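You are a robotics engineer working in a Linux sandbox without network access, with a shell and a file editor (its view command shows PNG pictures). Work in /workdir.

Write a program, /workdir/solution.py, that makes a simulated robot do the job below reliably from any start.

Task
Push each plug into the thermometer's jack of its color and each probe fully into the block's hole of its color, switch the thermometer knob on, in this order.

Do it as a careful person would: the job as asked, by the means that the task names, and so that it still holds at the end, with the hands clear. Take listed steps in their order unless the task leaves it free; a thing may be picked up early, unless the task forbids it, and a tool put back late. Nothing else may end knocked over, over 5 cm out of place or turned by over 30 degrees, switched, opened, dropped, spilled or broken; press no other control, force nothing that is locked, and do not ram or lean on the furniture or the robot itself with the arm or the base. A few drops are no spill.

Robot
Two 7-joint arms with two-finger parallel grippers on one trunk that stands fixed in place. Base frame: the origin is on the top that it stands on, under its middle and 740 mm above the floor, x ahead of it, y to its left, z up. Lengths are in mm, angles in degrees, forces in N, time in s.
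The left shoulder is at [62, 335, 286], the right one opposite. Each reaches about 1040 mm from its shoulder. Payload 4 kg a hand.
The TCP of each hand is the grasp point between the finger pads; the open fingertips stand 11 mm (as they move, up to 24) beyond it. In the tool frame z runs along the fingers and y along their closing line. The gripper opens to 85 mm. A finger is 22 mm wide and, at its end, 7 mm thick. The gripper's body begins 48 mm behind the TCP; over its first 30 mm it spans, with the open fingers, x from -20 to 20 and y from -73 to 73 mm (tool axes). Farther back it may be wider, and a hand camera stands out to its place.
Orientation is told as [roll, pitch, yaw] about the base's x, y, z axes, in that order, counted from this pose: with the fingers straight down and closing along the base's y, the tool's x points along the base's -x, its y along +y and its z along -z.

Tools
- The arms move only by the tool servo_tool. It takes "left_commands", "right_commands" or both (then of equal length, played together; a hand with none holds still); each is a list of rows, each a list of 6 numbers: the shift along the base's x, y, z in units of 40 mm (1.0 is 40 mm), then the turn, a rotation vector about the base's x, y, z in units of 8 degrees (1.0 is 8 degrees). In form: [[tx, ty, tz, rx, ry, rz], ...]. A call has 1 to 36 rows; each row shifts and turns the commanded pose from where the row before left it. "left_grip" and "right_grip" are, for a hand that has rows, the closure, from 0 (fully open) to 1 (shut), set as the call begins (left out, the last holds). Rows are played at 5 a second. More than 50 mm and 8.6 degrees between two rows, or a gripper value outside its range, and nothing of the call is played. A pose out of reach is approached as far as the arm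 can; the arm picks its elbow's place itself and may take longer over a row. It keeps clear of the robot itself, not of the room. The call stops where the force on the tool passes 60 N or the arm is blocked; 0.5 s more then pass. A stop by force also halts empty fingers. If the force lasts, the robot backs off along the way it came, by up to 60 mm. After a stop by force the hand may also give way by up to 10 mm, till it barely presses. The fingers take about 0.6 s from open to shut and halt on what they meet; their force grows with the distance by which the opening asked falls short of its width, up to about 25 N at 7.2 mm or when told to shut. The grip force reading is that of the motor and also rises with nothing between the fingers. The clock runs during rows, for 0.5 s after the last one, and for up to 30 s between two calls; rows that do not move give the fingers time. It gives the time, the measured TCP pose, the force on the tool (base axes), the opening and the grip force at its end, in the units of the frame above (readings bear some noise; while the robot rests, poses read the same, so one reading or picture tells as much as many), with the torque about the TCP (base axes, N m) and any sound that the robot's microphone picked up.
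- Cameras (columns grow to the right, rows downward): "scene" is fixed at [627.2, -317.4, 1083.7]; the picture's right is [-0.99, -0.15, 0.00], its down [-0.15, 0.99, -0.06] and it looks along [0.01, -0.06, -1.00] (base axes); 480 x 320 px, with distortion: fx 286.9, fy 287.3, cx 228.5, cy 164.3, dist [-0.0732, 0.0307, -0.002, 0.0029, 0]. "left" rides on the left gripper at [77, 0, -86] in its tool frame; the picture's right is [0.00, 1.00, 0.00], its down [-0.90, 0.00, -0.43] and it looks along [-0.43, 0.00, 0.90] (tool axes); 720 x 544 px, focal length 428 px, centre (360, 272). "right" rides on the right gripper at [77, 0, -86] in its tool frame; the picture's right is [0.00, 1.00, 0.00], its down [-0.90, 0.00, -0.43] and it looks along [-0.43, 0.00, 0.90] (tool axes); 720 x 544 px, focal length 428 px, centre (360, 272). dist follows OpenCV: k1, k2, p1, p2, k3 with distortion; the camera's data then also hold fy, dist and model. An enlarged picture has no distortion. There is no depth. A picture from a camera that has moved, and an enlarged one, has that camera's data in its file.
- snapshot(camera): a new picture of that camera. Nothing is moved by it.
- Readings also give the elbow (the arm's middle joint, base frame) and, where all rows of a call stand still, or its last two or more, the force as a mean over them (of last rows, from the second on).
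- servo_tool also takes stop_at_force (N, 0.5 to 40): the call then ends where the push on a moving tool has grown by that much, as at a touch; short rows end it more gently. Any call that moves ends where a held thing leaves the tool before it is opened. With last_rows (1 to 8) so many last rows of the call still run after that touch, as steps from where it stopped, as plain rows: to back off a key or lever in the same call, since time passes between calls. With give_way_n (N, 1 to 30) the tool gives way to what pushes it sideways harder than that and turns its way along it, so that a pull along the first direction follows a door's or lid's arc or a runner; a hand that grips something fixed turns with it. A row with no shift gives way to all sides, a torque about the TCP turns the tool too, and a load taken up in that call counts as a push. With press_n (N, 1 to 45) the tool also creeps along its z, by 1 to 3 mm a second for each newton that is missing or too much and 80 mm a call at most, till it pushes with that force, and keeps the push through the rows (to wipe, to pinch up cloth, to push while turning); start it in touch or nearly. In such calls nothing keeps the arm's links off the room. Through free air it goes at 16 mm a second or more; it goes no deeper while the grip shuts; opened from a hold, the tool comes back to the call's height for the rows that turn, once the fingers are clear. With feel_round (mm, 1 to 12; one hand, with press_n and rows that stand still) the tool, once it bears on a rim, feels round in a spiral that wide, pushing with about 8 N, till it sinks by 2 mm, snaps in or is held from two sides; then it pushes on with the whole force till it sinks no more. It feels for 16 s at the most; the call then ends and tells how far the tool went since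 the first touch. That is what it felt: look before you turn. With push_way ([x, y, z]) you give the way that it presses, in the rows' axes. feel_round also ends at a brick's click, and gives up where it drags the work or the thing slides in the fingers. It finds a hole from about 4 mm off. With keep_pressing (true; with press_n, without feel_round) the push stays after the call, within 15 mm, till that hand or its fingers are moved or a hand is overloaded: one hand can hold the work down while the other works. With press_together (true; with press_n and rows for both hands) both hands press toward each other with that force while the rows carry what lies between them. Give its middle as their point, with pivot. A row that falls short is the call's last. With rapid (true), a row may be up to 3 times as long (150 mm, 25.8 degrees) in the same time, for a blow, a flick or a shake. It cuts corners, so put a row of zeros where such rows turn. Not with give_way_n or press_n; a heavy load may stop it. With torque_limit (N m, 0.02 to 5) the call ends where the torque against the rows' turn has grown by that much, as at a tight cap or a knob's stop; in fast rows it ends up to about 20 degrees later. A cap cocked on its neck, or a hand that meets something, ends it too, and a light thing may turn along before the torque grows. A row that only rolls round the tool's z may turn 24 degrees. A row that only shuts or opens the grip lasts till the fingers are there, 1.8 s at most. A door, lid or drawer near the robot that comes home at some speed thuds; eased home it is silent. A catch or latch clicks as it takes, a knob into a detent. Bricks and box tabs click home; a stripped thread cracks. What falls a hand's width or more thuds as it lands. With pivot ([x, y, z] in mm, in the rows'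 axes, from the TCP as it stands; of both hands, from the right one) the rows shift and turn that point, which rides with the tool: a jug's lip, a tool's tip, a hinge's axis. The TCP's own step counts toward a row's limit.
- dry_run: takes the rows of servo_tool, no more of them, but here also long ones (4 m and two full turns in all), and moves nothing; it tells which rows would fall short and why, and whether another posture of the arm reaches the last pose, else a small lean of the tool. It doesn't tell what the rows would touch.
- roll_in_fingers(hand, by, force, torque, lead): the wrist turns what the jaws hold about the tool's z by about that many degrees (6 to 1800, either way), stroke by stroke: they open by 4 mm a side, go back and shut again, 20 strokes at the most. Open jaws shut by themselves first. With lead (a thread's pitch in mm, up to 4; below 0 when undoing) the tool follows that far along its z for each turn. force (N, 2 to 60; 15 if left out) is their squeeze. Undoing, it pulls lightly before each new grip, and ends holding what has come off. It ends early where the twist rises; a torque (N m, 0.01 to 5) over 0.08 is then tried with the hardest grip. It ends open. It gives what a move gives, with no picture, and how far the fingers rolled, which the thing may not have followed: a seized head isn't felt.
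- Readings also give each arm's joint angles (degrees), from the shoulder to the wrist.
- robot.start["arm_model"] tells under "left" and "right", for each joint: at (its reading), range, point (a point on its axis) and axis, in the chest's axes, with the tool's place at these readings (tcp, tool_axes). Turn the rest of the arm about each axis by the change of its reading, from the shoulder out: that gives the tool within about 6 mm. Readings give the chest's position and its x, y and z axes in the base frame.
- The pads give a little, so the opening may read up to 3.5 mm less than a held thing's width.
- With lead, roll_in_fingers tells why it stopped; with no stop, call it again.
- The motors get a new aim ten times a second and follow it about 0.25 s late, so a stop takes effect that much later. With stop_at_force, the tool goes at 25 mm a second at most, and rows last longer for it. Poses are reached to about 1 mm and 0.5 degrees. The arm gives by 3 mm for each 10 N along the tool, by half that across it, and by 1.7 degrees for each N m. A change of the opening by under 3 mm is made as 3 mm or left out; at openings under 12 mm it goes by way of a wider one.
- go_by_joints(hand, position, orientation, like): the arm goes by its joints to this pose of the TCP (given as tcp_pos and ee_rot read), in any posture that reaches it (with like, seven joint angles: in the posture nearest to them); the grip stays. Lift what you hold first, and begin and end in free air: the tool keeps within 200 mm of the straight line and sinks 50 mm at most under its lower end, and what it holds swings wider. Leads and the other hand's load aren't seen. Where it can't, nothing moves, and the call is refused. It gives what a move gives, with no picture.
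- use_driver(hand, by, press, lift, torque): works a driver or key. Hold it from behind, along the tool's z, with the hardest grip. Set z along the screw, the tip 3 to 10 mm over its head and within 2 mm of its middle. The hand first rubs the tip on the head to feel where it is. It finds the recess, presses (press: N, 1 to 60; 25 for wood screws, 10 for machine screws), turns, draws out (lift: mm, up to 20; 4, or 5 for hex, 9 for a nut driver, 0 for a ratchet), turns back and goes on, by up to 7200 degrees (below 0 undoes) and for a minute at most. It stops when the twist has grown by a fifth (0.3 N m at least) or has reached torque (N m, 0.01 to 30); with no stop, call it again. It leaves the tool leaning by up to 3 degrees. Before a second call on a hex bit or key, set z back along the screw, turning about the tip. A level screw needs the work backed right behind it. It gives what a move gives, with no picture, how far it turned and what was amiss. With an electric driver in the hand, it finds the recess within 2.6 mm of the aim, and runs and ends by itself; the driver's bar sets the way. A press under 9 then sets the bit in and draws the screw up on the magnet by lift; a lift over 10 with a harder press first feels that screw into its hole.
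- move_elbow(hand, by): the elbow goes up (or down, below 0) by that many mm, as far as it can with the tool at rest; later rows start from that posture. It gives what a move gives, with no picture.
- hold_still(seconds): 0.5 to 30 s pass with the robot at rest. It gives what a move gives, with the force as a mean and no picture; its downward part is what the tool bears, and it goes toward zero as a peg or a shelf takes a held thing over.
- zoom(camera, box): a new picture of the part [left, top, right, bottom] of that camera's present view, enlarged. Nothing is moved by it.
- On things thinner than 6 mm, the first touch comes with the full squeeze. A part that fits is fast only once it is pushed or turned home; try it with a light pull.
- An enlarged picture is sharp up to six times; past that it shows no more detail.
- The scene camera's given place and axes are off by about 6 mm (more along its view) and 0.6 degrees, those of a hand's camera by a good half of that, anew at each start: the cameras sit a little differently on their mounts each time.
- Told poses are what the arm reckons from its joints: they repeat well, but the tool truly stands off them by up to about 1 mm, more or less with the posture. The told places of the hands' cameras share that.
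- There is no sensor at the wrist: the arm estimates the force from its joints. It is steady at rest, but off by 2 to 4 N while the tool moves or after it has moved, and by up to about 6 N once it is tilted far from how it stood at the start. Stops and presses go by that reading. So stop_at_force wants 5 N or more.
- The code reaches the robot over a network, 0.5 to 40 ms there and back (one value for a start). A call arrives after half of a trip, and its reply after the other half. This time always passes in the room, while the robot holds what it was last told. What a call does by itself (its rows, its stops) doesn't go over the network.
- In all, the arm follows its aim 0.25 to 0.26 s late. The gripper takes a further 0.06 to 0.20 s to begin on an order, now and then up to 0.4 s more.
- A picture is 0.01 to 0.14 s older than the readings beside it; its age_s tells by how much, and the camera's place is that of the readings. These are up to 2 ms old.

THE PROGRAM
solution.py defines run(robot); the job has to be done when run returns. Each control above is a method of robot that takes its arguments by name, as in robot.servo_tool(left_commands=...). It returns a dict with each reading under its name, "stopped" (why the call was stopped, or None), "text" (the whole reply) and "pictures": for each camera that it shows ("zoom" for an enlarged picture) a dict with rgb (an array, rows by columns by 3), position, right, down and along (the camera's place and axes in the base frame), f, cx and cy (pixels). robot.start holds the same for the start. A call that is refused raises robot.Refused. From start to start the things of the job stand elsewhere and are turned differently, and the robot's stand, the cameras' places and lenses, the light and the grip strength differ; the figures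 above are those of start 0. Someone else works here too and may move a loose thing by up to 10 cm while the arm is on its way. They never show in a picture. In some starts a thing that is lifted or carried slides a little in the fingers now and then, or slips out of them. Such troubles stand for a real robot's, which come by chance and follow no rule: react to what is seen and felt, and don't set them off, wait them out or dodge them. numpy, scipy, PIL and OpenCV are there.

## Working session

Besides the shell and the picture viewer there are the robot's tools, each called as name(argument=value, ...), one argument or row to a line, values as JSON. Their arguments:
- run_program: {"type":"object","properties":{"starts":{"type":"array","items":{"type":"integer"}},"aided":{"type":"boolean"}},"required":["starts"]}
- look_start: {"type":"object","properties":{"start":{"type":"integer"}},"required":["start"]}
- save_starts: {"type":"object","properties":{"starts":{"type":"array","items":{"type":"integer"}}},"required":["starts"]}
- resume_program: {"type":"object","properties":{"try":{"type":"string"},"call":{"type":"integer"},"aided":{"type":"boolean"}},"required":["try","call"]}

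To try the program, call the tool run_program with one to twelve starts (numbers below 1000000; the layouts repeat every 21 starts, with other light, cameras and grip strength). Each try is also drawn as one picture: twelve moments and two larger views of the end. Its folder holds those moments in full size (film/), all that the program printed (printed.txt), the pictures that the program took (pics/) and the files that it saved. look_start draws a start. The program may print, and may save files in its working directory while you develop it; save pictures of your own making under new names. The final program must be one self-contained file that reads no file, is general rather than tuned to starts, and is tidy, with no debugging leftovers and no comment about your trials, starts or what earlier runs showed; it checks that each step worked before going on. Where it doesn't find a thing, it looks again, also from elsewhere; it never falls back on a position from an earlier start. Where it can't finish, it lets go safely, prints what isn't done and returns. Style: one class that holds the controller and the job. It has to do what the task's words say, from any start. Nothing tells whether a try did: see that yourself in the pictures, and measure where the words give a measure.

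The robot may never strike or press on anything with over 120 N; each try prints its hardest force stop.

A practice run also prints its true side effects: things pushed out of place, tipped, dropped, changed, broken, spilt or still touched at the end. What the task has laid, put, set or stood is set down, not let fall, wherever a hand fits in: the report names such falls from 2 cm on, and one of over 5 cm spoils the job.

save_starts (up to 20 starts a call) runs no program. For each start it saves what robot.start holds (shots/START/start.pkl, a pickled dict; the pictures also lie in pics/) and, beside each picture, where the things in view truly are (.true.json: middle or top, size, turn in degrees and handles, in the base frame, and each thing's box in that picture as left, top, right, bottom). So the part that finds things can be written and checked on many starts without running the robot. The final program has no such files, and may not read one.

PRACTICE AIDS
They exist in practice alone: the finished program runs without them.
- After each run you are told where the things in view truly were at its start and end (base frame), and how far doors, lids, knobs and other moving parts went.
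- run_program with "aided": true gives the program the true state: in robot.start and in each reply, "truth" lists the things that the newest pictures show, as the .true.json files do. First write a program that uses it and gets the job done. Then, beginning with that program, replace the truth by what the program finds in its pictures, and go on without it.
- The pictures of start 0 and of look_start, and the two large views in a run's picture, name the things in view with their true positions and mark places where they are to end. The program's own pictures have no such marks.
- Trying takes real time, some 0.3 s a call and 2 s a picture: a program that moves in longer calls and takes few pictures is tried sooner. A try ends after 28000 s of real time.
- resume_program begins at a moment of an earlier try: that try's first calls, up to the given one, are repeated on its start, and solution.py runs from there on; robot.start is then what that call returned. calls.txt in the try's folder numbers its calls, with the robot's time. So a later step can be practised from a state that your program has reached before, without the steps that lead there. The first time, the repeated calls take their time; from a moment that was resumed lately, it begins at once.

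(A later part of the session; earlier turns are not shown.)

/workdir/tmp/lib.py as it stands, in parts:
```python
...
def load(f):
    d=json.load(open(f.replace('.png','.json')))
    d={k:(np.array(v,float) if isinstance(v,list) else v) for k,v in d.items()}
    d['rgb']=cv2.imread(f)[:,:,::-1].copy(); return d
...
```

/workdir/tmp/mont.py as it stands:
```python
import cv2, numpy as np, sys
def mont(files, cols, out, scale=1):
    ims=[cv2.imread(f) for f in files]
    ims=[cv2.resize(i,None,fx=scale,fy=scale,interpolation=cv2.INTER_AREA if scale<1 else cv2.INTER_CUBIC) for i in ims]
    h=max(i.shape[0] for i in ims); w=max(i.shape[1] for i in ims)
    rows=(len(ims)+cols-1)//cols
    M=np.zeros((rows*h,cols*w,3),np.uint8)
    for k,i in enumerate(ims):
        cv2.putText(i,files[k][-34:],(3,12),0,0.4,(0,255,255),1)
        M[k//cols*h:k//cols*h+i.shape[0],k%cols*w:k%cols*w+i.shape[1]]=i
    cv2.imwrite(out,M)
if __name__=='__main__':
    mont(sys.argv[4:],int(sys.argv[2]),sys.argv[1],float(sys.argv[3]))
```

View /workdir/tmp/a.png

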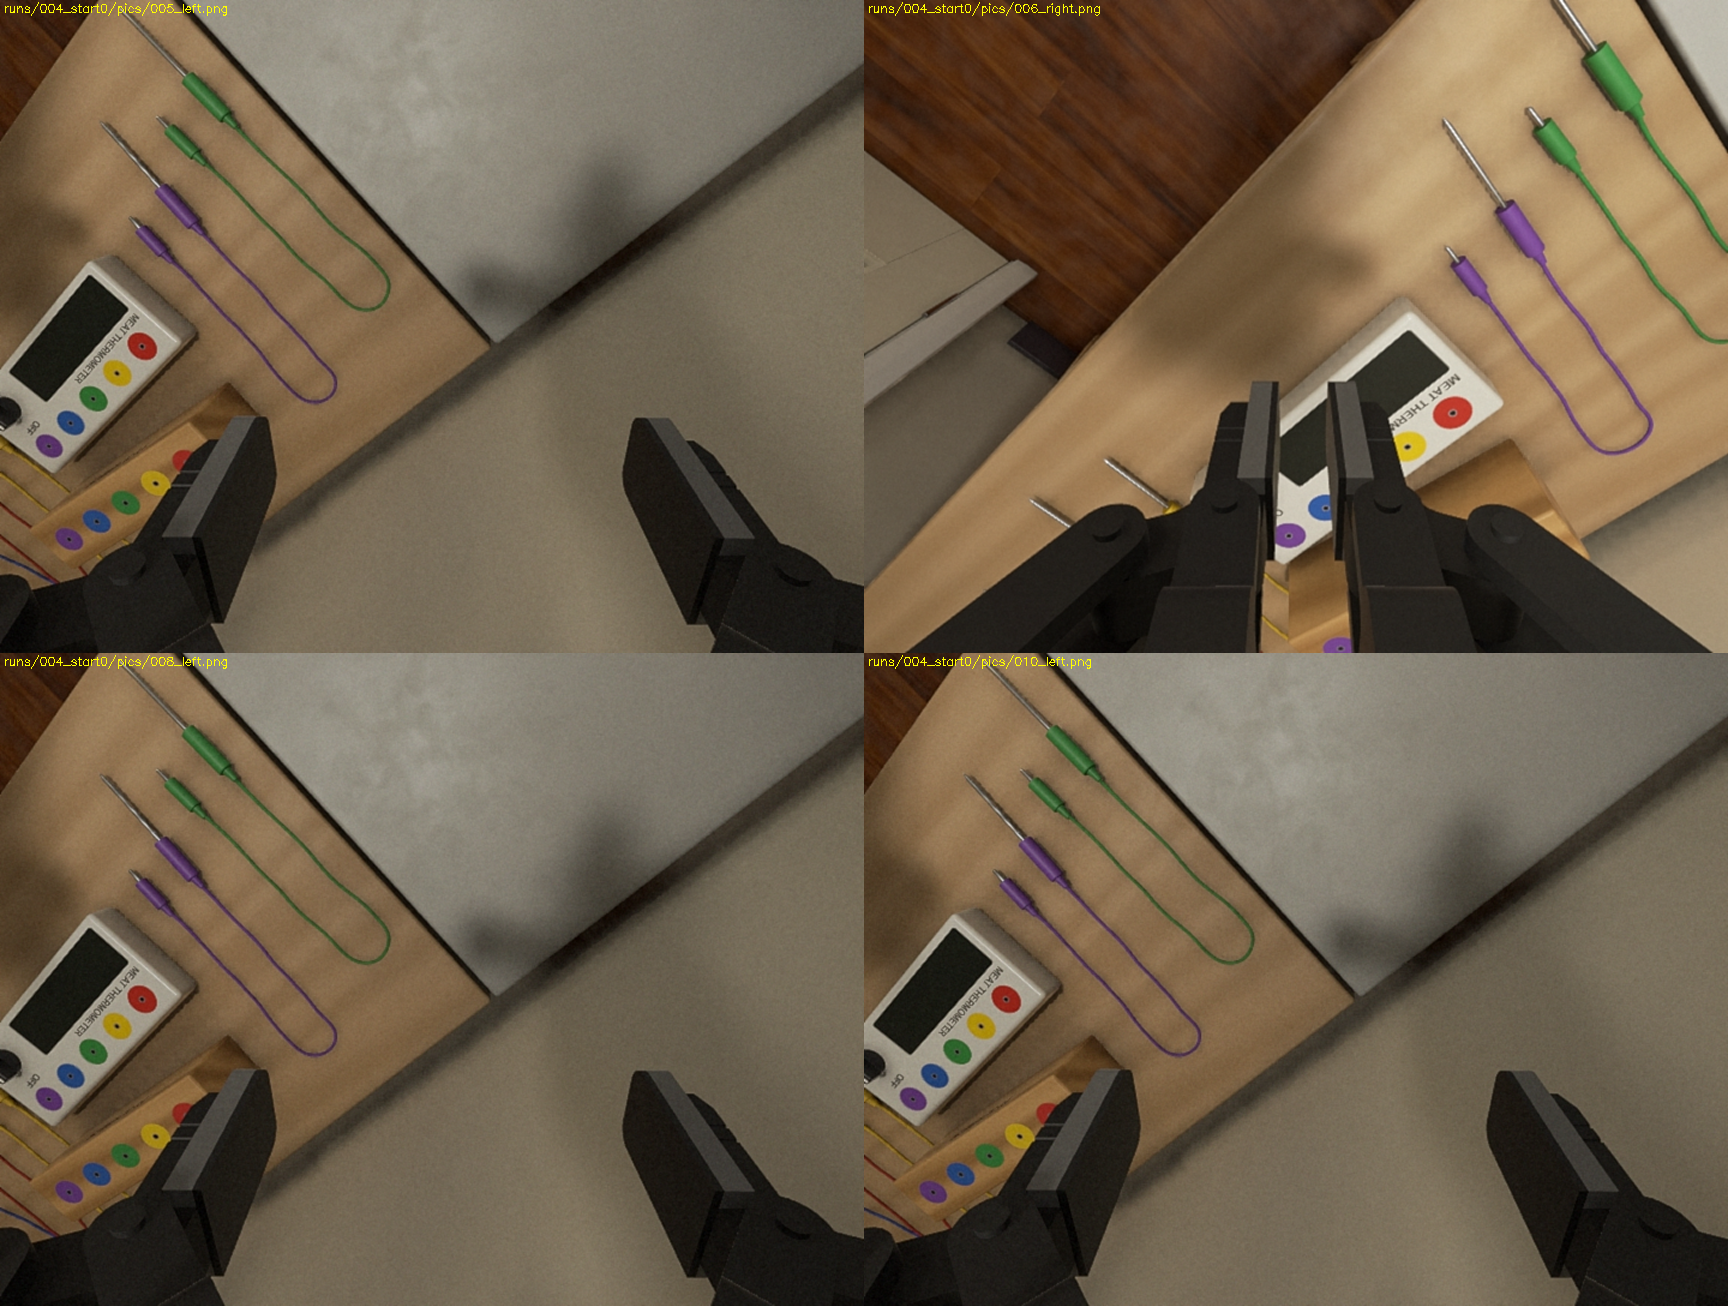

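```bash
cd /workdir; cat > solution.py <<'E'
import numpy as np, os, sys, time, pickle
from scipy.spatial.transform import Rotation as Rot
np.set_printoptions(precision=2,suppress=True)
R0=np.diag([-1.,1,-1])
def rot_of(e): return Rot.from_euler('xyz',e,degrees=True).as_matrix()@R0
def eul_of(R): return Rot.from_matrix(R@R0).as_euler('xyz',degrees=True)
def run(robot):
    r=robot.start
    st={'p':np.array(r['right_tcp_pos']),'R':rot_of(r['right_ee_rot'])}
    def move(p,R,h='right',step=30,z=0,**kw):
        p0,Ra=st['p'],st['R']
        d=np.array(p)-p0; w=Rot.from_matrix(R@Ra.T).as_rotvec(degrees=True)
        n=int(max(1,np.ceil(np.linalg.norm(d)/step),np.ceil(np.linalg.norm(w)/7)))
        t=time.time()
        r=robot.servo_tool(**{h+'_commands':[list(d/n/40)+list(w/n/8)]*n+[[0]*6]*z},**kw)
        st['p']=np.array(p,float); st['R']=R
        print('move',n,r['stopped'],np.array(r[h+'_tcp_pos'])-p,Rot.from_matrix(rot_of(r[h+'_ee_rot'])@R.T).as_rotvec(degrees=True),r[h+'_joint angles'],r[h+'_force'],r[h+'_grip_width'])
        return r
    c=r['pictures']['scene']
    P=c['position']+c['along']*600
    print(P)
    yaw=np.degrees(np.arctan2(c['along'][1],c['along'][0]))
    P=np.array([450,-600,260.])
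    q=P+[0,0,90]-c['position']; px=[c['cx']+c['f']*(q@c['right'])/(q@c['along']),c['cy']+c['f']*(q@c['down'])/(q@c['along'])]
    print(px,yaw)
    box=[max(0,px[0]-90),max(0,px[1]-70),px[0]+90,max(0,px[1]-70)+140]
    for y,g in((yaw-90,0.86),(yaw,0.86),(yaw,0.6),(yaw+90,0.6)):
        move(P,rot_of([0,0,y]),right_grip=g,z=3)
        robot.zoom(camera='scene',box=box)
    R=rot_of([0,0,45])
    for i in range(6): move([520,-440,100],R)
    for i in range(12): move([520+0.3*i,-440,100],R)
    for i in range(12): move([523-0.3*i,-440,100],R)
    for i in range(6): move([520,-440+0.5*i,100],R,z=3)
    for i in range(6): move([520,-440,100-5*i],R,z=3)
E
```

```text
(no output)
```

run_program(
  starts=[12],
)

```text
start 12: the program ran to its end; ended at 52 s after 50 calls; force stops 0; side effects: none; picture: runs/005_start12/film.png
truly, at the start (base frame, mm): red lead middle [871.0, -473.0, 2.0]; red plug middle [806.0, -582.0, 6.0], turned -41.0 degrees; red probe middle [750.0, -579.0, 7.0], turned -41.0 degrees; yellow lead middle [812.0, -416.0, 2.0]; yellow plug middle [744.0, -523.0, 6.0], turned -41.0 degrees; yellow probe middle [690.0, -520.0, 7.0], turned -41.0 degrees; green lead middle [528.0, -69.0, 2.0]; green plug middle [464.0, -178.0, 6.0], turned -40.0 degrees; green probe middle [409.0, -176.0, 7.0], turned -40.0 degrees; blue lead middle [1015.0, -497.0, 2.0]; blue plug middle [950.0, -603.0, 6.0], turned -72.0 degrees; blue probe middle [904.0, -572.0, 7.0], turned -72.0 degrees; purple lead middle [566.0, -141.0, 2.0]; purple plug middle [507.0, -253.0, 6.0], turned -37.0 degrees; purple probe middle [453.0, -254.0, 7.0], turned -37.0 degrees; thermometer knob middle [649.0, -449.0, 43.0], turned to 0.0 degrees (shut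 0.0, open 90.0)
truly, at the end (base frame, mm): red lead middle [871.0, -473.0, 2.0]; red plug middle [806.0, -582.0, 6.0], turned -41.0 degrees; red probe middle [750.0, -579.0, 7.0], turned -41.0 degrees; yellow lead middle [812.0, -416.0, 2.0]; yellow plug middle [744.0, -523.0, 6.0], turned -41.0 degrees; yellow probe middle [690.0, -520.0, 7.0], turned -41.0 degrees; green lead middle [528.0, -69.0, 2.0]; green plug middle [464.0, -178.0, 6.0], turned -40.0 degrees; green probe middle [409.0, -176.0, 7.0], turned -40.0 degrees; blue lead middle [1015.0, -497.0, 2.0]; blue plug middle [950.0, -603.0, 6.0], turned -72.0 degrees; blue probe middle [904.0, -572.0, 7.0], turned -72.0 degrees; purple lead middle [566.0, -141.0, 2.0]; purple plug middle [507.0, -253.0, 6.0], turned -37.0 degrees; purple probe middle [453.0, -254.0, 7.0], turned -37.0 degrees; thermometer knob middle [649.0, -449.0, 43.0], turned to 0.0 degrees (shut 0.0, open 90.0)
truly, parts that move: thermometer knob turns from 0 (shut) to 90 (open) degrees: 0 at the start, 0 to 0 on the way, 0 at the end
.8, 38.9, 33.4, 98.4, -26.4, 50.7, -98.2] [-0.4, -1.0, 0.0] 34.4
move 1 None [ 0.6 -0.9  0.5] [-0.07 -0.07 -0.  ] [7.8, 38.9, 33.4, 98.4, -26.4, 50.7, -98.2] [-0.3, -0.9, 0.0] 34.4
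move 1 None [ 0.1 -0.8  0.7] [-0.07 -0.07 -0.  ] [7.8, 38.8, 33.4, 98.6, -26.4, 50.6, -98.1] [-1.0, -0.4, 0.2] 34.4
move 1 None [ 0.3 -0.9  0.4] [-0.07 -0.07 -0.  ] [7.8, 38.9, 33.4, 98.6, -26.4, 50.6, -98.1] [-1.1, -0.5, 0.2] 34.4
move 1 None [ 0.6 -0.9  0.5] [-0.07 -0.07 -0.  ] [7.8, 38.8, 33.4, 98.6, -26.4, 50.6, -98.1] [-1.1, -0.5, 0.2] 34.4
move 1 None [-0.7 -1.   0.5] [-0.07 -0.07 -0.  ] [7.8, 38.7, 33.4, 98.9, -26.4, 50.4, -98.0] [-0.8, -1.3, 0.1] 34.4
move 1 None [-0.5 -0.9  0.5] [-0.07 -0.07 -0.  ] [7.8, 38.7, 33.4, 98.8, -26.4, 50.4, -98.0] [-0.7, -1.3, 0.2] 34.4
move 1 None [-0.2 -0.9  0.4] [-0.07 -0.07 -0.  ] [7.8, 38.7, 33.4, 98.8, -26.4, 50.4, -98.0] [-0.7, -1.2, 0.2] 34.4
move 1 None [ 0.1 -0.9  0.5] [-0.07 -0.07 -0.  ] [7.8, 38.7, 33.4, 98.8, -26.4, 50.4, -98.0] [-0.7, -1.2, 0.0] 34.4
move 1 None [-0.1 -0.3  0.4] [-0.07 -0.07 -0.  ] [7.9, 38.6, 33.4, 99.0, -26.4, 50.3, -98.0] [-0.3, -0.9, 0.3] 34.4
move 1 None [-0.4 -0.3  0.4] [-0.07 -0.07 -0.  ] [7.9, 38.6, 33.4, 99.0, -26.4, 50.3, -98.0] [-0.4, -1.0, 0.3] 34.4
move 1 None [-0.5 -0.8  0.4] [-0.07 -0.07 -0.  ] [7.9, 38.6, 33.4, 99.0, -26.4, 50.3, -98.0] [-0.3, -1.0, 0.3] 34.4
move 1 None [-0.4 -1.4  0.4] [-0.07 -0.07 -0.  ] [7.9, 38.6, 33.4, 99.0, -26.4, 50.3, -98.0] [-0.2, -1.0, 0.2] 34.4
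move 1 None [ 0.3 -1.   0.3] [-0.07 -0.07 -0.  ] [8.0, 38.7, 33.4, 98.9, -26.4, 50.4, -98.1] [-0.4, -1.2, -0.5] 34.4
move 1 None [-0.5 -1.   0.2] [-0.07 -0.07 -0.  ] [8.1, 38.6, 33.4, 99.1, -26.4, 50.3, -98.2] [-0.9, -0.9, 0.3] 34.4
move 1 None [ 0.1 -0.7  0.2] [-0.07 -0.07 -0.  ] [8.2, 38.6, 33.4, 99.0, -26.4, 50.3, -98.3] [-0.3, -1.4, -0.2] 34.4
move 1 None [-0.3 -1.   0.2] [-0.07 -0.07 -0.  ] [7.8, 38.7, 33.4, 99.0, -26.4, 50.4, -98.0] [0.1, 0.2, -0.3] 34.4
move 1 None [-0.1 -0.6  0.7] [-0.07 -0.07 -0.  ] [7.7, 39.1, 33.2, 99.2, -26.8, 49.8, -97.7] [1.1, -0.4, 1.5] 34.4
move 1 None [ 0.  -0.4  0.6] [-0.07 -0.07 -0.  ] [7.5, 39.6, 32.9, 99.4, -27.1, 49.1, -97.5] [-0.1, -0.7, 2.1] 34.4
move 1 None [-0.5 -1.   0.3] [-0.07 -0.07 -0.  ] [7.2, 40.0, 32.6, 99.8, -27.5, 48.3, -97.1] [-0.2, -1.0, 1.0] 34.4
move 1 None [-0.2 -1.1  1.2] [-0.07 -0.07 -0.  ] [7.0, 40.5, 32.3, 99.9, -27.8, 47.8, -96.8] [0.2, -0.1, 0.9] 34.4
move 1 None [-0.6 -0.5  0.9] [-0.07 -0.07 -0.  ] [6.9, 40.9, 32.0, 100.2, -28.2, 47.0, -96.6] [0.2, -0.7, 0.9] 34.4
```

```bash
cd /workdir; cut -c1-140 runs/005_start12/printed.txt | head -28; python3 tmp/mont.py tmp/a.png 2 1.4 $(ls runs/005_start12/pics/*zoom.png | tail -4)
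```

```text
[ 454.08 -573.86  318.32]
[np.float64(237.76698534259438), np.float64(154.48079233899165)] 52.45493081887608
move 6 None [-0.2 -0.4  0.4] [-0.02  0.14 -0.05] [0.1, 32.5, 58.2, 84.8, -27.7, 78.2, -157.9] [-0.4, -0.6, 0.0] 11.5
move 13 None [-0.3 -0.2  0. ] [ 0.04  0.22 -0.26] [-12.0, 27.0, 35.6, 84.3, -15.8, 74.0, -78.8] [-0.3, -0.1, 1.1] 11.5
move 1 None [-0.3 -0.2  0. ] [ 0.04  0.22 -0.26] [-12.0, 27.0, 35.6, 84.3, -15.8, 74.0, -78.8] [-0.4, 0.0, 1.1] 34.4
move 13 None [0.1 0.1 0.3] [-0.16  0.12 -0.15] [-24.9, 24.9, 14.9, 83.8, -6.2, 72.2, 2.7] [-0.6, -0.3, 1.0] 34.4
move 14 None [-0.2 -1.5  0.9] [-0.14  0.   -0.1 ] [7.9, 38.7, 33.6, 98.9, -26.4, 50.5, -98.2] [-0.1, -1.4, 0.5] 34.4
move 1 None [-0.1 -1.2  0.9] [-0.07 -0.07 -0.  ] [7.8, 38.6, 33.4, 98.9, -26.4, 50.4, -98.0] [0.0, -1.0, 0.5] 34.4
move 1 None [-0.1 -1.2  0.9] [-0.07 -0.07 -0.  ] [7.8, 38.6, 33.4, 98.9, -26.4, 50.4, -98.0] [0.0, -1.2, 0.5] 34.4
move 1 None [-0.1 -1.2  0.9] [-0.07 -0.07 -0.  ] [7.8, 38.6, 33.4, 98.9, -26.4, 50.4, -98.0] [0.1, -1.2, 0.4] 34.4
move 1 None [-0.1 -1.2  0.9] [-0.07 -0.07 -0.  ] [7.8, 38.6, 33.4, 98.9, -26.4, 50.4, -98.0] [0.0, -1.2, 0.4] 34.4
move 1 None [-0.1 -1.2  0.9] [-0.07 -0.07 -0.  ] [7.8, 38.6, 33.4, 98.9, -26.4, 50.4, -98.0] [0.0, -1.1, 0.5] 34.4
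move 1 None [-0.1 -1.2  0.9] [-0.07 -0.07 -0.  ] [7.8, 38.6, 33.4, 98.9, -26.4, 50.4, -98.0] [0.0, -1.1, 0.4] 34.4
move 1 None [-0.4 -1.2  0.9] [-0.07 -0.07 -0.  ] [7.8, 38.6, 33.4, 98.9, -26.4, 50.4, -98.0] [0.1, -1.2, 0.5] 34.4
move 1 None [-0.7 -1.2  0.9] [-0.07 -0.07 -0.  ] [7.8, 38.6, 33.4, 98.9, -26.4, 50.4, -98.0] [0.1, -1.3, 0.5] 34.4
move 1 None [-0.2 -0.3  0.6] [-0.07 -0.07 -0.  ] [7.9, 38.7, 33.4, 98.8, -26.4, 50.5, -98.1] [-0.6, -2.4, 0.3] 34.4
move 1 None [ 0.1 -0.8  0.5] [-0.07 -0.07 -0.  ] [7.8, 38.8, 33.4, 98.6, -26.4, 50.6, -98.1] [-0.7, -2.5, -0.1] 34.4
move 1 None [-0.1 -0.8  0.5] [-0.07 -0.07 -0.  ] [7.8, 38.8, 33.4, 98.6, -26.4, 50.6, -98.1] [-0.6, -2.4, -0.3] 34.4
move 1 None [-0.4 -0.8  0.6] [-0.07 -0.07 -0.  ] [7.8, 38.8, 33.4, 98.6, -26.4, 50.6, -98.1] [-0.6, -2.4, -0.2] 34.4
move 1 None [-0.7 -0.8  0.5] [-0.07 -0.07 -0.  ] [7.8, 38.8, 33.4, 98.6, -26.4, 50.6, -98.1] [-0.6, -2.4, -0.1] 34.4
move 1 None [ 0.2 -0.9  0.5] [-0.07 -0.07 -0.  ] [7.8, 38.9, 33.4, 98.4, -26.4, 50.7, -98.2] [-0.4, -1.0, 0.0] 34.4
move 1 None [-0.1 -0.9  0.5] [-0.07 -0.07 -0.  ] [7.8, 38.9, 33.4, 98.4, -26.4, 50.7, -98.2] [-0.5, -0.9, 0.0] 34.4
move 1 None [-0.3 -0.9  0.5] [-0.07 -0.07 -0.  ] [7.8, 38.9, 33.4, 98.4, -26.4, 50.7, -98.2] [-0.4, -0.8, 0.0] 34.4
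move 1 None [-0.6 -0.9  0.5] [-0.07 -0.07 -0.  ] [7.8, 38.9, 33.4, 98.4, -26.4, 50.7, -98.2] [-0.5, -1.0, -0.1] 34.4
move 1 None [-0.3 -0.9  0.5] [-0.07 -0.07 -0.  ] [7.8, 38.9, 33.4, 98.4, -26.4, 50.7, -98.2] [-0.4, -0.9, 0.0] 34.4
move 1 None [ 0.  -0.9  0.5] [-0.07 -0.07 -0.  ] [7.8, 38.9, 33.4, 98.4, -26.4, 50.7, -98.2] [-0.3, -1.1, 0.1] 34.4
move 1 None [ 0.2 -0.9  0.5] [-0.07 -0.07 -0.  ] [7.8, 38.9, 33.4, 98.4, -26.4, 50.7, -98.2] [-0.4, -1.0, 0.0] 34.4
move 1 None [ 0.6 -0.9  0.5] [-0.07 -0.07 -0.  ] [7.8, 38.9, 33.4, 98.4, -26.4, 50.7, -98.2] [-0.3, -0.9, 0.0] 34.4
```

View /workdir/tmp/a.png

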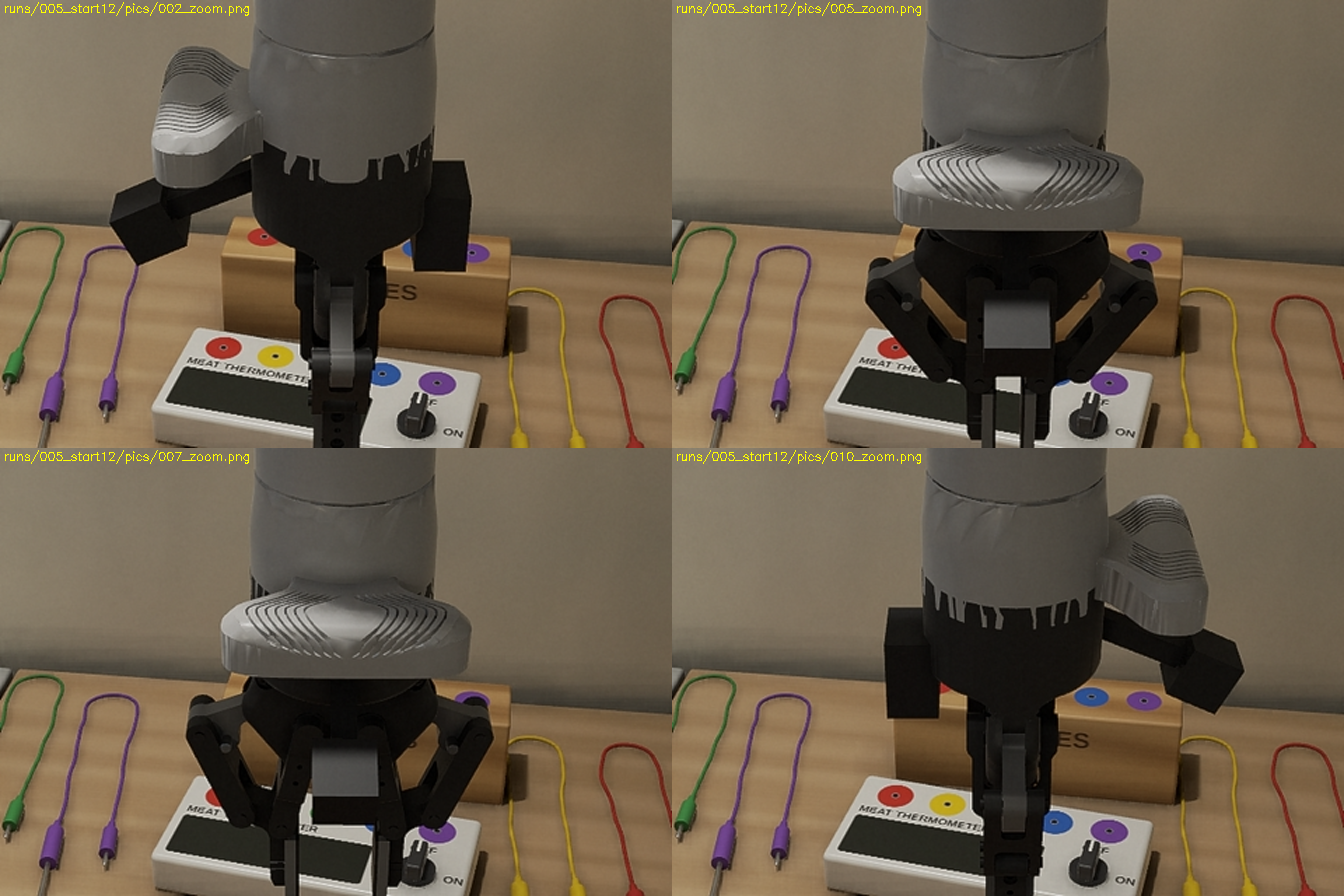

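```bash
cd /workdir; cat > tmp/kin.py <<'E'
import numpy as np, pickle
from scipy.spatial.transform import Rotation as Rot
np.set_printoptions(precision=0,suppress=True,linewidth=200)
d=pickle.load(open('/workdir/shots/0/start.pkl','rb'))
m=d['arm_model']['right']; chest=np.array(d['chest position'])
P=np.array(m['point'])+chest; A=np.array(m['axis']); A/=np.linalg.norm(A,axis=1)[:,None]; at=np.array(m['at']); rng=np.array(m['range'])
T0=np.array(m['tcp'])+chest; RT=np.array(m['tool_axes']).T
def fk(q):
    R=np.eye(3);t=np.zeros(3);ps=[];ax=[]
    for i in range(7):
        p=R@P[i]+t;a=R@A[i];ps.append(p);ax.append(a)
        Q=Rot.from_rotvec(a*np.radians(q[i]-at[i])).as_matrix()
        R=Q@R;t=Q@(t-p)+p
    return R@T0+t,R@RT,np.array(ps),np.array(ax)
def ik(p,R,q,it=60):
    q=np.array(q,float)
    for k in range(it):
        x,Rx,ps,ax=fk(q)
        e=np.r_[(p-x)/300,Rot.from_matrix(R@Rx.T).as_rotvec()]
        J=np.vstack([np.cross(ax,x-ps).T/300,ax.T])
        Ji=J.T@np.linalg.inv(J@J.T+1e-4*np.eye(6))
        z=np.zeros(7);z[2]=-np.radians(q[2])*0.3
        dq=Ji@e+(np.eye(7)-Ji@J)@z
        dq*=min(1,0.3/np.abs(dq).max())
        q+=np.degrees(dq); q[3]=max(q[3],2)
    return q,np.linalg.norm(p-x)
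U=np.array([1,-1,0])/2**.5;V=np.array([1,1,0])/2**.5;Z=np.array([0,0,1.])
def hd(h): return U*np.cos(np.radians(h))+V*np.sin(np.radians(h))
def grasp(c,e,n,a,cam):
    a=np.radians(a);z=-n*np.cos(a)-e*np.sin(a);x=(-e*np.cos(a)+n*np.sin(a))*cam
    return c-17*z,np.stack([x,np.cross(z,x),z],1)
q0=[0,35,0,90,0,50,-140]
def show(name,c,e,n,a,cam):
    p,R=grasp(U*c[0]+V*c[1]+Z*c[2],e,n,a,cam);q,err=ik(p,R,q0);q[6]=(q[6]+180)%360-180
    print(name,c,a,'tip' if cam>0 else 'cord',q,round(err))
if __name__=='__main__':
  for cam in(1,-1):
    a=45 if cam>0 else 30
    show('green direct',(460,112,6),hd(90),Z,a,cam)
    show('purple direct',(549,146,6),hd(90),Z,a,cam)
    for h in(-135,-90,-45,0,45,90,135,180): show(f'stage h{h}',(700,60,6),hd(h),Z,a,cam)
    for b in(-45,-90,-135,-180):
        show(f'jack b{b}',(620,211,48),Z,hd(b),a,cam);show(f'jack b{b}',(790,211,48),Z,hd(b),a,cam)
        show(f'hole b{b}',(790,307,100),Z,hd(b),a,cam)
  for c in((903,156,6),(984,137,6),(1084,179,6),(1100,250,6)):
    for h in(90,70,50,30):
        for a in(-20,-40,-55):
            show(f'far h{h}',c,hd(h),Z,a,-1)
E
python3 tmp/kin.py
```

```text
green direct (460, 112, 6) 45 tip [  26.   62.    0.   80.   14.   82. -168.] 0
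purple direct (549, 146, 6) 45 tip [  19.   68.    0.   62.   18.   91. -161.] 0
stage h-135 (700, 60, 6) 45 tip [-27.  52.   0. 138.  23. -54.   5.] 0
stage h-90 (700, 60, 6) 45 tip [-42.  53.   0. 111. -77.  47. 157.] 0
stage h-45 (700, 60, 6) 45 tip [-37.  65.   0.  73. -36.  77. 146.] 0
stage h0 (700, 60, 6) 45 tip [-24.  79.   0.  34. -15. 109. 160.] 0
stage h45 (700, 60, 6) 45 tip [ -10.   84.    0.   23.    8.  117. -169.] 0
stage h90 (700, 60, 6) 45 tip [   4.   70.    0.   58.   28.   89. -149.] 0
stage h135 (700, 60, 6) 45 tip [  13.   56.    0.   97.   57.   56. -148.] 0
stage h180 (700, 60, 6) 45 tip [  9.  51.   2. 131. -50. -45.  -4.] 0
jack b-45 (620, 211, 48) 45 tip [-20.  57.  -0.  82. -46.  68. -42.] 0
jack b-45 (790, 211, 48) 45 tip [-26.  80.  -0.  25. -40.  97. -61.] 0
hole b-45 (790, 307, 100) 45 tip [  40.  109.  -35.    2. -267.  159.   62.] 402
jack b-90 (620, 211, 48) 45 tip [ -52.   60.  -51.  118.    2.   -2. -109.] 0
jack b-90 (790, 211, 48) 45 tip [-27.  55.  -0.  86. -68.  46. -55.] 0
hole b-90 (790, 307, 100) 45 tip [-18.  54.  -0.  77. -62.  45. -73.] 0
jack b-135 (620, 211, 48) 45 tip [   8.   43.   -0.  135.   -8.  -43. -180.] 0
jack b-135 (790, 211, 48) 45 tip [-12.  47.  -2. 111.  17. -24. 173.] 0
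hole b-135 (790, 307, 100) 45 tip [  -4.   45.   -4.   98.   -9.   -9. -168.] 0
jack b-180 (620, 211, 48) 45 tip [ 57.  54.  42. 114.  50.  15.  54.] 0
jack b-180 (790, 211, 48) 45 tip [35. 58. 42. 98. 31.  8. 88.] 0
hole b-180 (790, 307, 100) 45 tip [15. 53.  0. 78. 64. 43. 73.] 0
green direct (460, 112, 6) 30 cord [23. 51.  0. 95. 12. 62. 13.] 0
purple direct (549, 146, 6) 30 cord [16. 57.  0. 79. 15. 71. 21.] 0
stage h-135 (700, 60, 6) 30 cord [-25.  42.  -4. 128.  25. -20. 177.] 0
stage h-90 (700, 60, 6) 30 cord [-34.  46.  -0. 110. -62.  34. -46.] 0
stage h-45 (700, 60, 6) 30 cord [-31.  56.  -0.  83. -29.  62. -40.] 0
stage h0 (700, 60, 6) 30 cord [-22.  64.  -0.  60. -11.  84. -19.] 0
stage h45 (700, 60, 6) 30 cord [-11.  66.  -0.  56.   5.  88.   9.] 0
stage h90 (700, 60, 6) 30 cord [-1. 59.  0. 73. 22. 71. 34.] 0
stage h135 (700, 60, 6) 30 cord [  5.  49.   0. 100.  46.  43.  48.] 0
stage h180 (700, 60, 6) 30 cord [  -0.   43.    2.  123.  -66.  -21. -155.] 0
jack b-45 (620, 211, 48) 30 cord [-25.  66.   0.  76. -53.  80. 145.] 0
jack b-45 (790, 211, 48) 30 cord [  43.  141. -124.   19. -321. -149.  103.] 378
hole b-45 (790, 307, 100) 30 cord [  17.  108.  -19.    2. -219.  180.  -62.] 372
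jack b-90 (620, 211, 48) 30 cord [ -26.   55.   -0.  121. -107.   59.  176.] 0
jack b-90 (790, 211, 48) 30 cord [-32.  62.  -0.  88. -85.  58. 145.] 0
hole b-90 (790, 307, 100) 30 cord [-22.  58.  -0.  82. -86.  53. 133.] 0
jack b-135 (620, 211, 48) 30 cord [  9.  59.   0. 142.  -8. -80.  -3.] 0
jack b-135 (790, 211, 48) 30 cord [-12.  55.   0. 120.  13. -55.  -1.] 0
hole b-135 (790, 307, 100) 30 cord [ -2.  50.   0. 109.   3. -39.  -1.] 0
jack b-180 (620, 211, 48) 30 cord [  36.   56.    0.  113.   93.   59. -168.] 0
jack b-180 (790, 211, 48) 30 cord [  15.   58.    0.  102.  108.   52. -158.] 0
hole b-180 (790, 307, 100) 30 cord [  20.   58.    0.   84.   89.   52. -135.] 0
far h90 (903, 156, 6) -20 cord [-25.  67.   0.  49. -22.  59.  80.] 0
far h90 (903, 156, 6) -40 cord [-33.  68.   0.  59. -50.  55. 108.] 0
far h90 (903, 156, 6) -55 cord [-38.  73.   0.  60. -67.  62. 125.] 0
far h70 (903, 156, 6) -20 cord [-23.  62.  -0.  61. -20.  45.  61.] 0
far h70 (903, 156, 6) -40 cord [-34.  61.  -7.  78. -59.  31. 106.] 0
far h70 (903, 156, 6) -55 cord [-35.  65.   0.  84.  86. -45. -39.] 0
far h50 (903, 156, 6) -20 cord [-20.  59.  -1.  67. -13.  36.  35.] 0
far h50 (903, 156, 6) -40 cord [-24.  57.  -0.  90.  83. -19. -59.] 0
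far h50 (903, 156, 6) -55 cord [-28.  61.   0.  99.  45. -39. -17.] 0
far h30 (903, 156, 6) -20 cord [-17.  58.  -1.  70.   0.  32.   1.] 0
far h30 (903, 156, 6) -40 cord [-13.  55.   6.  94.  27. -10. -28.] 0
far h30 (903, 156, 6) -55 cord [-17.  60.   0. 104.   3. -39.  -1.] 0
far h90 (984, 137, 6) -20 cord [-28.  89.   1.   2. -20.  90.  72.] 122
far h90 (984, 137, 6) -40 cord [-36.  82.   0.  25. -42.  71.  94.] 0
far h90 (984, 137, 6) -55 cord [-40.  86.   0.  26. -58.  74. 106.] 0
far h70 (984, 137, 6) -20 cord [-27.  74.  -0.  32. -18.  62.  58.] 0
far h70 (984, 137, 6) -40 cord [-34.  69.  -1.  56. -51.  44.  93.] 0
far h70 (984, 137, 6) -55 cord [-38.  72.   0.  63. 101. -48. -58.] 0
far h50 (984, 137, 6) -20 cord [-24.  69.  -0.  45. -13.  50.  36.] 0
far h50 (984, 137, 6) -40 cord [-38.  65. -19.  72. -31.  15.  68.] 0
far h50 (984, 137, 6) -55 cord [-32.  66.   0.  82.  63. -34. -36.] 0
far h30 (984, 137, 6) -20 cord [-21.  67.  -0.  49.  -3.  44.   8.] 0
far h30 (984, 137, 6) -40 cord [-28.  61. -10.  78.  55.   2. -43.] 0
far h30 (984, 137, 6) -55 cord [-23.  63.   1.  91.  14. -29.  -8.] 0
far h90 (1084, 179, 6) -20 cord [  29.  128.  -21.   15. -274.  160. -137.] 656
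far h90 (1084, 179, 6) -40 cord [ -51.  140.  -14.   54. -268. -133.  125.] 587
far h90 (1084, 179, 6) -55 cord [ -37.  148.  -26.   36. -266. -133.  142.] 630
far h70 (1084, 179, 6) -20 cord [-21. 114. -10.   2.  -7. 482.  49.] 467
far h70 (1084, 179, 6) -40 cord [-32.  86.  -1.  17. -34.  65.  66.] 244
far h70 (1084, 179, 6) -55 cord [-36.  93.   0.  10. 123. -59. -96.] 0
far h50 (1084, 179, 6) -20 cord [ -20.   87.  -86.   10. -105.  289. -146.] 299
far h50 (1084, 179, 6) -40 cord [-28.  78.  -0.  33. -34.  38.  54.] 0
far h50 (1084, 179, 6) -55 cord [-31.  76.   0.  51.  96. -29. -74.] 0
far h30 (1084, 179, 6) -20 cord [ -22.   88.  -60.   11. -123.  289. -170.] 283
far h30 (1084, 179, 6) -40 cord [-23.  74.  -2.  45.  -9.  22.  15.] 0
far h30 (1084, 179, 6) -55 cord [-22.  72.   1.  63.  36. -12. -32.] 0
far h90 (1100, 250, 6) -20 cord [  22.   98.  -40.   54. -271.  126. -143.] 597
far h90 (1100, 250, 6) -40 cord [  23.   96.  -36.   54. -268.  133. -123.] 572
far h90 (1100, 250, 6) -55 cord [  28.  109.  -33.    2. -251.  174.  -88.] 693
far h70 (1100, 250, 6) -20 cord [ -43.   89.   79.    2.   94.  286. -164.] 407
far h70 (1100, 250, 6) -40 cord [ -41.   99.   64.    2.   93.  297. -143.] 207
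far h70 (1100, 250, 6) -55 cord [ -30.  104.    3.    2.  131.  -66. -117.] 56
far h50 (1100, 250, 6) -20 cord [ -33.   92.   69.    2.  110.  283. -180.] 187
far h50 (1100, 250, 6) -40 cord [-23.  87.  -1.  11. -23.  48.  38.] 151
far h50 (1100, 250, 6) -55 cord [-25.  82.   0.  36. 112. -26. -96.] 0
far h30 (1100, 250, 6) -20 cord [-33.  93.  70.   2. 117. 279. 152.] 262
far h30 (1100, 250, 6) -40 cord [-18.  84.  -0.  19.  -3.  37.   4.] 0
far h30 (1100, 250, 6) -55 cord [-18.  78.   0.  48.  82.  -2. -81.] 0
```

```bash
cd /workdir; cat > tmp/base.py <<'E'
import numpy as np, os, sys, time, pickle
from scipy.spatial.transform import Rotation as Rot
np.set_printoptions(precision=1,suppress=True,linewidth=200)
R0=np.diag([-1.,1,-1])
def rot_of(e): return Rot.from_euler('xyz',e,degrees=True).as_matrix()@R0
U=np.array([1,-1,0])/2**.5;V=np.array([1,1,0])/2**.5;Z=np.array([0,0,1.])
def hd(h): return np.array([np.cos(np.radians(h)),np.sin(np.radians(h)),0])
def frame(e,n,a):
    a=np.radians(a);z=-n*np.cos(a)-e*np.sin(a);x=e*np.cos(a)-n*np.sin(a)
    return np.stack([x,np.cross(z,x),z],1)
def uv(u,v,z): return U*u+V*v+Z*z
class H:
    def __init__(s,robot):
        s.robot=robot; s.take(robot.start,True); s.sc=None
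    def take(s,r,sync=False):
        s.r=r; s.pm=np.array(r['right_tcp_pos']); s.Rm=rot_of(r['right_ee_rot'])
        if sync or r['stopped']: s.p,s.R=s.pm,s.Rm
    def move(s,p,R=None,step=30,z=0,grip=None,about=np.zeros(3),turn=7,**kw):
        R=s.R if R is None else R; p=np.array(p,float)
        a=s.p+s.R@about; w=Rot.from_matrix(R@s.R.T).as_rotvec(degrees=True)
        n=int(max(1,np.ceil(max(np.linalg.norm(p-a),np.linalg.norm(p-R@about-s.p))/step),np.ceil(np.linalg.norm(w)/turn)))
        rows=[];q=s.p
        for i in range(1,n+1):
            Ri=Rot.from_rotvec(w*i/n,degrees=True).as_matrix()@s.R; qi=a+(p-a)*i/n-Ri@about
            rows.append(list((qi-q)/40)+list(w/n/8));q=qi
        rows+=[[0]*6]*z
        if grip is not None: kw['right_grip']=grip
        s.p,s.R=q,R
        for i in range(0,len(rows),36):
            t=time.time()
            r=s.robot.servo_tool(right_commands=rows[i:i+36],**kw); s.take(r)
            if r['stopped']: break
        print('move',n,'%.1fs'%(time.time()-t),r['stopped'],'at',s.pm+s.Rm@about,'err',s.pm-q,Rot.from_matrix(s.Rm@R.T).as_rotvec(degrees=True),'q',np.round(r['right_joint angles']),'F',r['right_force'],'w',r['right_grip_width'],r['right_gripper_force'],[l for l in r['text'].split('\n') if 'sound' in l or 'heard' in l])
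        return r
    def truth(s,name):
        r=s.robot.snapshot(camera='scene')
        for t in r['truth']:
            if t['name']==name: return t
    def scene(s,P,half=70):
        c=s.robot.start['pictures']['scene'] if s.sc is None else s.sc
        q=np.array(P)-c['position']; x,y=c['cx']+c['f']*(q@c['right'])/(q@c['along']),c['cy']+c['f']*(q@c['down'])/(q@c['along'])
        x=min(max(x,half*1.33),480-half*1.33);y=min(max(y,half),320-half)
        return s.robot.zoom(camera='scene',box=[x-half*1.33,y-half,x+half*1.33,y+half])
E
cat > tmp/e1.py <<'E'
def run(robot):
    h=H(robot)
    T={t['name']:t for t in robot.start['truth']}
    t=T['purple plug']; e=hd(t['yaw']+90); c=np.array(t['centre'])+2*e   # body centre
    a=33; G=np.array([5.5,0,20.3])
    for y in(90,180): h.move([480,-400,250],rot_of([0,0,y]),grip=0.68)
    R=frame(e,Z,a)
    h.move(c+5*e+60*Z,R,about=G)
    robot.snapshot(camera='right')
    h.move(c+5*e+8*Z,R,about=G)
    h.move(c+5*e-5*Z,R,about=G,step=2,stop_at_force=6)
    h.move(h.p+0.7*Z)
    robot.snapshot(camera='right')
    h.move(h.p,grip=1,z=4)
    robot.snapshot(camera='right')
    h.move(h.p+80*Z)
    h.scene(c+40*Z)
    J=np.array([707.3,-406.3,34])
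    R=frame(Z,-V,a)
    h.move(uv(620,130,130),frame((Z+e)/np.linalg.norm(Z+e),(Z-e)/np.linalg.norm(Z-e),a),about=G)
    h.move(J+60*Z-30*V,R,about=G)
    robot.snapshot(camera='right')
    h.scene(J)
    h.move(J+38*Z,R,about=G,z=2)
    robot.snapshot(camera='right')
    r=h.move(J+15*Z,R,about=G,step=2,stop_at_force=6)
    h.scene(J,40)
    r=h.move(h.p,z=3,press_n=20,feel_round=4,push_way=[0,0,-1]); print(r['text']); h.take(r,True)
    robot.snapshot(camera='right')
    h.scene(J,40)
    h.move(h.p,grip=0.7,z=3)
    h.move(h.p-50*h.R[:,2])
    robot.snapshot(camera='right')
    h.move(h.p+[0,-100,100])
    h.scene(J)
E
cat tmp/base.py tmp/e1.py > solution.py
```

```text
(no output)
```

run_program(
  starts=[21],
  aided=true,
)

```text
start 21: the program ran to its end; ended at 31 s after 28 calls; force stops 0; side effects: none; picture: runs/006_start21/film.png
truly, at the start (base frame, mm): red lead middle [872.0, -500.0, 2.0]; red plug middle [793.0, -599.0, 6.0], turned -49.0 degrees; red probe middle [738.0, -589.0, 7.0], turned -49.0 degrees; yellow lead middle [829.0, -430.0, 2.0]; yellow plug middle [749.0, -528.0, 6.0], turned -48.0 degrees; yellow probe middle [695.0, -518.0, 7.0], turned -48.0 degrees; green lead middle [477.0, -141.0, 2.0]; green plug middle [405.0, -246.0, 6.0], turned -44.0 degrees; green probe middle [351.0, -240.0, 7.0], turned -44.0 degrees; blue lead middle [939.0, -522.0, 2.0]; blue plug middle [893.0, -640.0, 6.0], turned -31.0 degrees; blue probe middle [838.0, -647.0, 7.0], turned -31.0 degrees; purple lead middle [573.0, -187.0, 2.0]; purple plug middle [492.0, -285.0, 6.0], turned -49.0 degrees; purple probe middle [438.0, -275.0, 7.0], turned -49.0 degrees; thermometer knob middle [666.0, -441.0, 43.0], turned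 to 0.0 degrees (shut 0.0, open 90.0)
truly, at the end (base frame, mm): red lead middle [872.0, -500.0, 2.0]; red plug middle [793.0, -599.0, 6.0], turned -49.0 degrees; red probe middle [738.0, -589.0, 7.0], turned -49.0 degrees; yellow lead middle [829.0, -430.0, 2.0]; yellow plug middle [749.0, -528.0, 6.0], turned -48.0 degrees; yellow probe middle [695.0, -518.0, 7.0], turned -48.0 degrees; green lead middle [477.0, -141.0, 2.0]; green plug middle [405.0, -246.0, 6.0], turned -44.0 degrees; green probe middle [351.0, -240.0, 7.0], turned -44.0 degrees; blue lead middle [939.0, -522.0, 2.0]; blue plug middle [893.0, -640.0, 6.0], turned -31.0 degrees; blue probe middle [838.0, -647.0, 7.0], turned -31.0 degrees; purple lead middle [635.0, -285.0, 70.0]; purple plug middle [706.0, -407.0, 46.0], turned -48.0 degrees; purple probe middle [433.0, -273.0, 7.0], turned -79.0 degrees; thermometer knob middle [666.0, -441.0, 43.0], turned to 0.0 degrees (shut 0.0, open 90.0)
truly, parts that move: thermometer knob turns from 0 (shut) to 90 (open) degrees: 0 at the start, 0 to 0 on the way, 0 at the end
[ 530.1 -346.7  130.9] err [-0.2 -0.2  0.9] [-0.1 -0.1  0.2] q [-28.  29. -28. 105.   7.  40.  41.] F [0.5, -0.4, 0.4] w 12.2 39.7 []
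move 7 1.8s None at [ 686.  -428.    93.5] err [-0.1 -0.5 -0.5] [-0.1 -0.4  0.1] q [-66.  74. -61.  90.   1.  26.  86.] F [0.1, 1.4, -0.6] w 12.2 39.6 []
move 2 1.2s None at [ 706.4 -406.8   71.9] err [-0.9 -0.5 -0.1] [-0.2 -0.2  0.1] q [-62.  76. -60.  88.   1.  23.  86.] F [0.4, 1.9, -1.1] w 12.2 40.2 []
move 12 1.6s stopped in row 6 (right hand): the force on the tool changed by as much as was asked; the commanded pose now lies on the row's line, as far along as the tool got at [ 706.6 -406.9   67.3] err [-0.7 -0.5 18.3] [-0.2 -0.2 -0. ] q [-62.  77. -60.  88.   2.  23.  86.] F [0.1, 1.3, 0.0] w 12.2 40.0 []
move 1 4.3s stopped in row 4 (right hand): it sank and bears again, or is held from two sides; the commanded pose is now the measured one at [ 690.7 -422.7   58.2] err [ -1.7  -1.7 -15.5] [ 3.8 -3.2  0.2] q [-65.  84. -64.  87.   3.  23.  91.] F [0.1, 2.3, 2.0] w 12.2 39.3 ['heard: snap']
t: 26.7
left_tcp_pos: [540.9, -52.7, 319.8]
left_ee_rot: [0.0, 0.0, 0.0]
left_force: [0.5, -0.5, -0.2]
left_mean force: [0.67, -0.46, -0.27]
left_torque: [0.01, 0.06, -0.04]
left_grip_width: 85.1
left_gripper_force: 0.1
left_joint angles: [38.1, 46.5, -1.2, 33.7, 0.9, 99.8, 141.3]
left_elbow: [303.1, 146.1, 576.1]
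right_tcp_pos: [690.7, -422.7, 58.2]
right_ee_rot: [-0.2, 62.0, -135.0]
right_force: [0.1, 2.3, 2.0]
right_mean force: [-2.14, 1.32, 10.4]
right_torque: [-0.26, 0.24, -0.1]
right_grip_width: 12.2
right_gripper_force: 39.3
right_joint angles: [-64.8, 84.0, -63.5, 87.4, 2.9, 23.2, 91.0]
right_elbow: [230.0, -712.0, 336.1]
right joints allow a turn about the tool's z of: [320.0, -130.0]
the right tool went since the first touch: [-1.4, -1.8, -15.5]
chest position: [-0.0, 0.1, 285.8]
chest axes: [[1.0, 0.0, 0.0], [0.0, 1.0, 0.0], [0.0, 0.0, 1.0]]
heard: snap
stopped in row 4 (right hand): it sank and bears again, or is held from two sides; the commanded pose is now the measured one
move 1 0.9s None at [ 690.7 -422.6   58.1] err [ 0.   0.1 -0.1] [-0.1  0.1  0. ] q [-65.  84. -64.  87.   3.  23.  91.] F [0.2, 2.7, 0.5] w 25.6 0.1 []
move 2 0.5s None at [ 659.5 -454.    81.5] err [-0.1  0.  -0.2] [-0. -0.  0.] q [-70.  81. -64.  90.   3.  27.  91.] F [1.2, 3.6, 0.8] w 25.6 0.0 []
move 5 0.6s None at [ 659.6 -554.6  181.4] err [-0.  -0.6 -0.3] [-0.1  0.1  0.1] q [-74.  74. -67.  74.   0.  49.  87.] F [1.8, 2.1, -0.2] w 25.6 0.1 []
```

```bash
cd /workdir; cut -c1-300 runs/006_start21/printed.txt | head -14; python3 tmp/mont.py tmp/a.png 4 0.68 $(ls runs/006_start21/pics/*.png | tail -n +4)
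```

```text
move 13 1.1s None at [ 479.9 -399.9  250.3] err [-0.1  0.1  0.3] [-0.2  0.3 -0. ] q [ -3.  19.   8.  94.  -3.  67. -78.] F [1.2, 0.5, -0.1] w 27.5 0.1 []
move 13 1.1s None at [ 480.2 -400.6  250.4] err [ 0.2 -0.6  0.4] [ 0.2  0.1 -0.1] q [-16.  20.  -8.  94.   3.  67.   7.] F [0.0, 0.3, -0.2] w 27.5 0.1 []
move 8 0.9s None at [ 497.7 -280.5   65.7] err [ 0.5 -0.  -0.3] [-0.2  0.2 -0. ] q [ 10.  55. -13.  72.  22.  87.  13.] F [1.1, 0.4, 0.1] w 27.5 0.0 []
move 2 0.3s None at [ 497.8 -280.6   14.3] err [ 0.6 -0.1  0.3] [-0.1  0.2 -0.2] q [ 10.  60. -12.  73.  23.  81.  12.] F [-0.1, -0.6, 1.1] w 27.5 0.0 []
move 7 0.6s stopped in row 7 (right hand): the force on the tool changed by as much as was asked; the commanded pose now lies on the row's line, as far along as the tool got at [ 497.7 -280.2    6.1] err [0.5 0.2 5.1] [-0.1  0.1 -0.2] q [ 10.  60. -12.  73.  23.  80.  12.] F [0.1, -0.3, 1.6] w 27.5 
move 1 0.4s None at [ 502.6 -276.    26.1] err [ 0.   0.  -0.7] [0. 0. 0.] q [ 10.  60. -12.  73.  23.  80.  12.] F [0.1, -0.3, 1.1] w 27.5 0.1 []
move 1 1.0s None at [ 502.8 -275.9   27.4] err [0.2 0.1 0.6] [0. 0. 0.] q [ 10.  60. -12.  73.  23.  80.  12.] F [0.4, 0.3, 0.6] w 12.2 40.0 []
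move 3 1.1s None at [ 501.6 -276.5  106.6] err [-1.  -0.5 -0.2] [ 0.1  0.1 -0.1] q [ 10.  53. -13.  72.  21.  88.  14.] F [-0.6, -0.6, 0.4] w 12.2 39.6 []
move 7 1.8s None at [ 530.1 -346.7  130.9] err [-0.2 -0.2  0.9] [-0.1 -0.1  0.2] q [-28.  29. -28. 105.   7.  40.  41.] F [0.5, -0.4, 0.4] w 12.2 39.7 []
move 7 1.8s None at [ 686.  -428.    93.5] err [-0.1 -0.5 -0.5] [-0.1 -0.4  0.1] q [-66.  74. -61.  90.   1.  26.  86.] F [0.1, 1.4, -0.6] w 12.2 39.6 []
move 2 1.2s None at [ 706.4 -406.8   71.9] err [-0.9 -0.5 -0.1] [-0.2 -0.2  0.1] q [-62.  76. -60.  88.   1.  23.  86.] F [0.4, 1.9, -1.1] w 12.2 40.2 []
move 12 1.6s stopped in row 6 (right hand): the force on the tool changed by as much as was asked; the commanded pose now lies on the row's line, as far along as the tool got at [ 706.6 -406.9   67.3] err [-0.7 -0.5 18.3] [-0.2 -0.2 -0. ] q [-62.  77. -60.  88.   2.  23.  86.] F [0.1, 1.3, 0.0] w 12
move 1 4.3s stopped in row 4 (right hand): it sank and bears again, or is held from two sides; the commanded pose is now the measured one at [ 690.7 -422.7   58.2] err [ -1.7  -1.7 -15.5] [ 3.8 -3.2  0.2] q [-65.  84. -64.  87.   3.  23.  91.] F [0.1, 2.3, 2.0] w 12.2 39.3 ['heard: snap']
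t: 26.7
```

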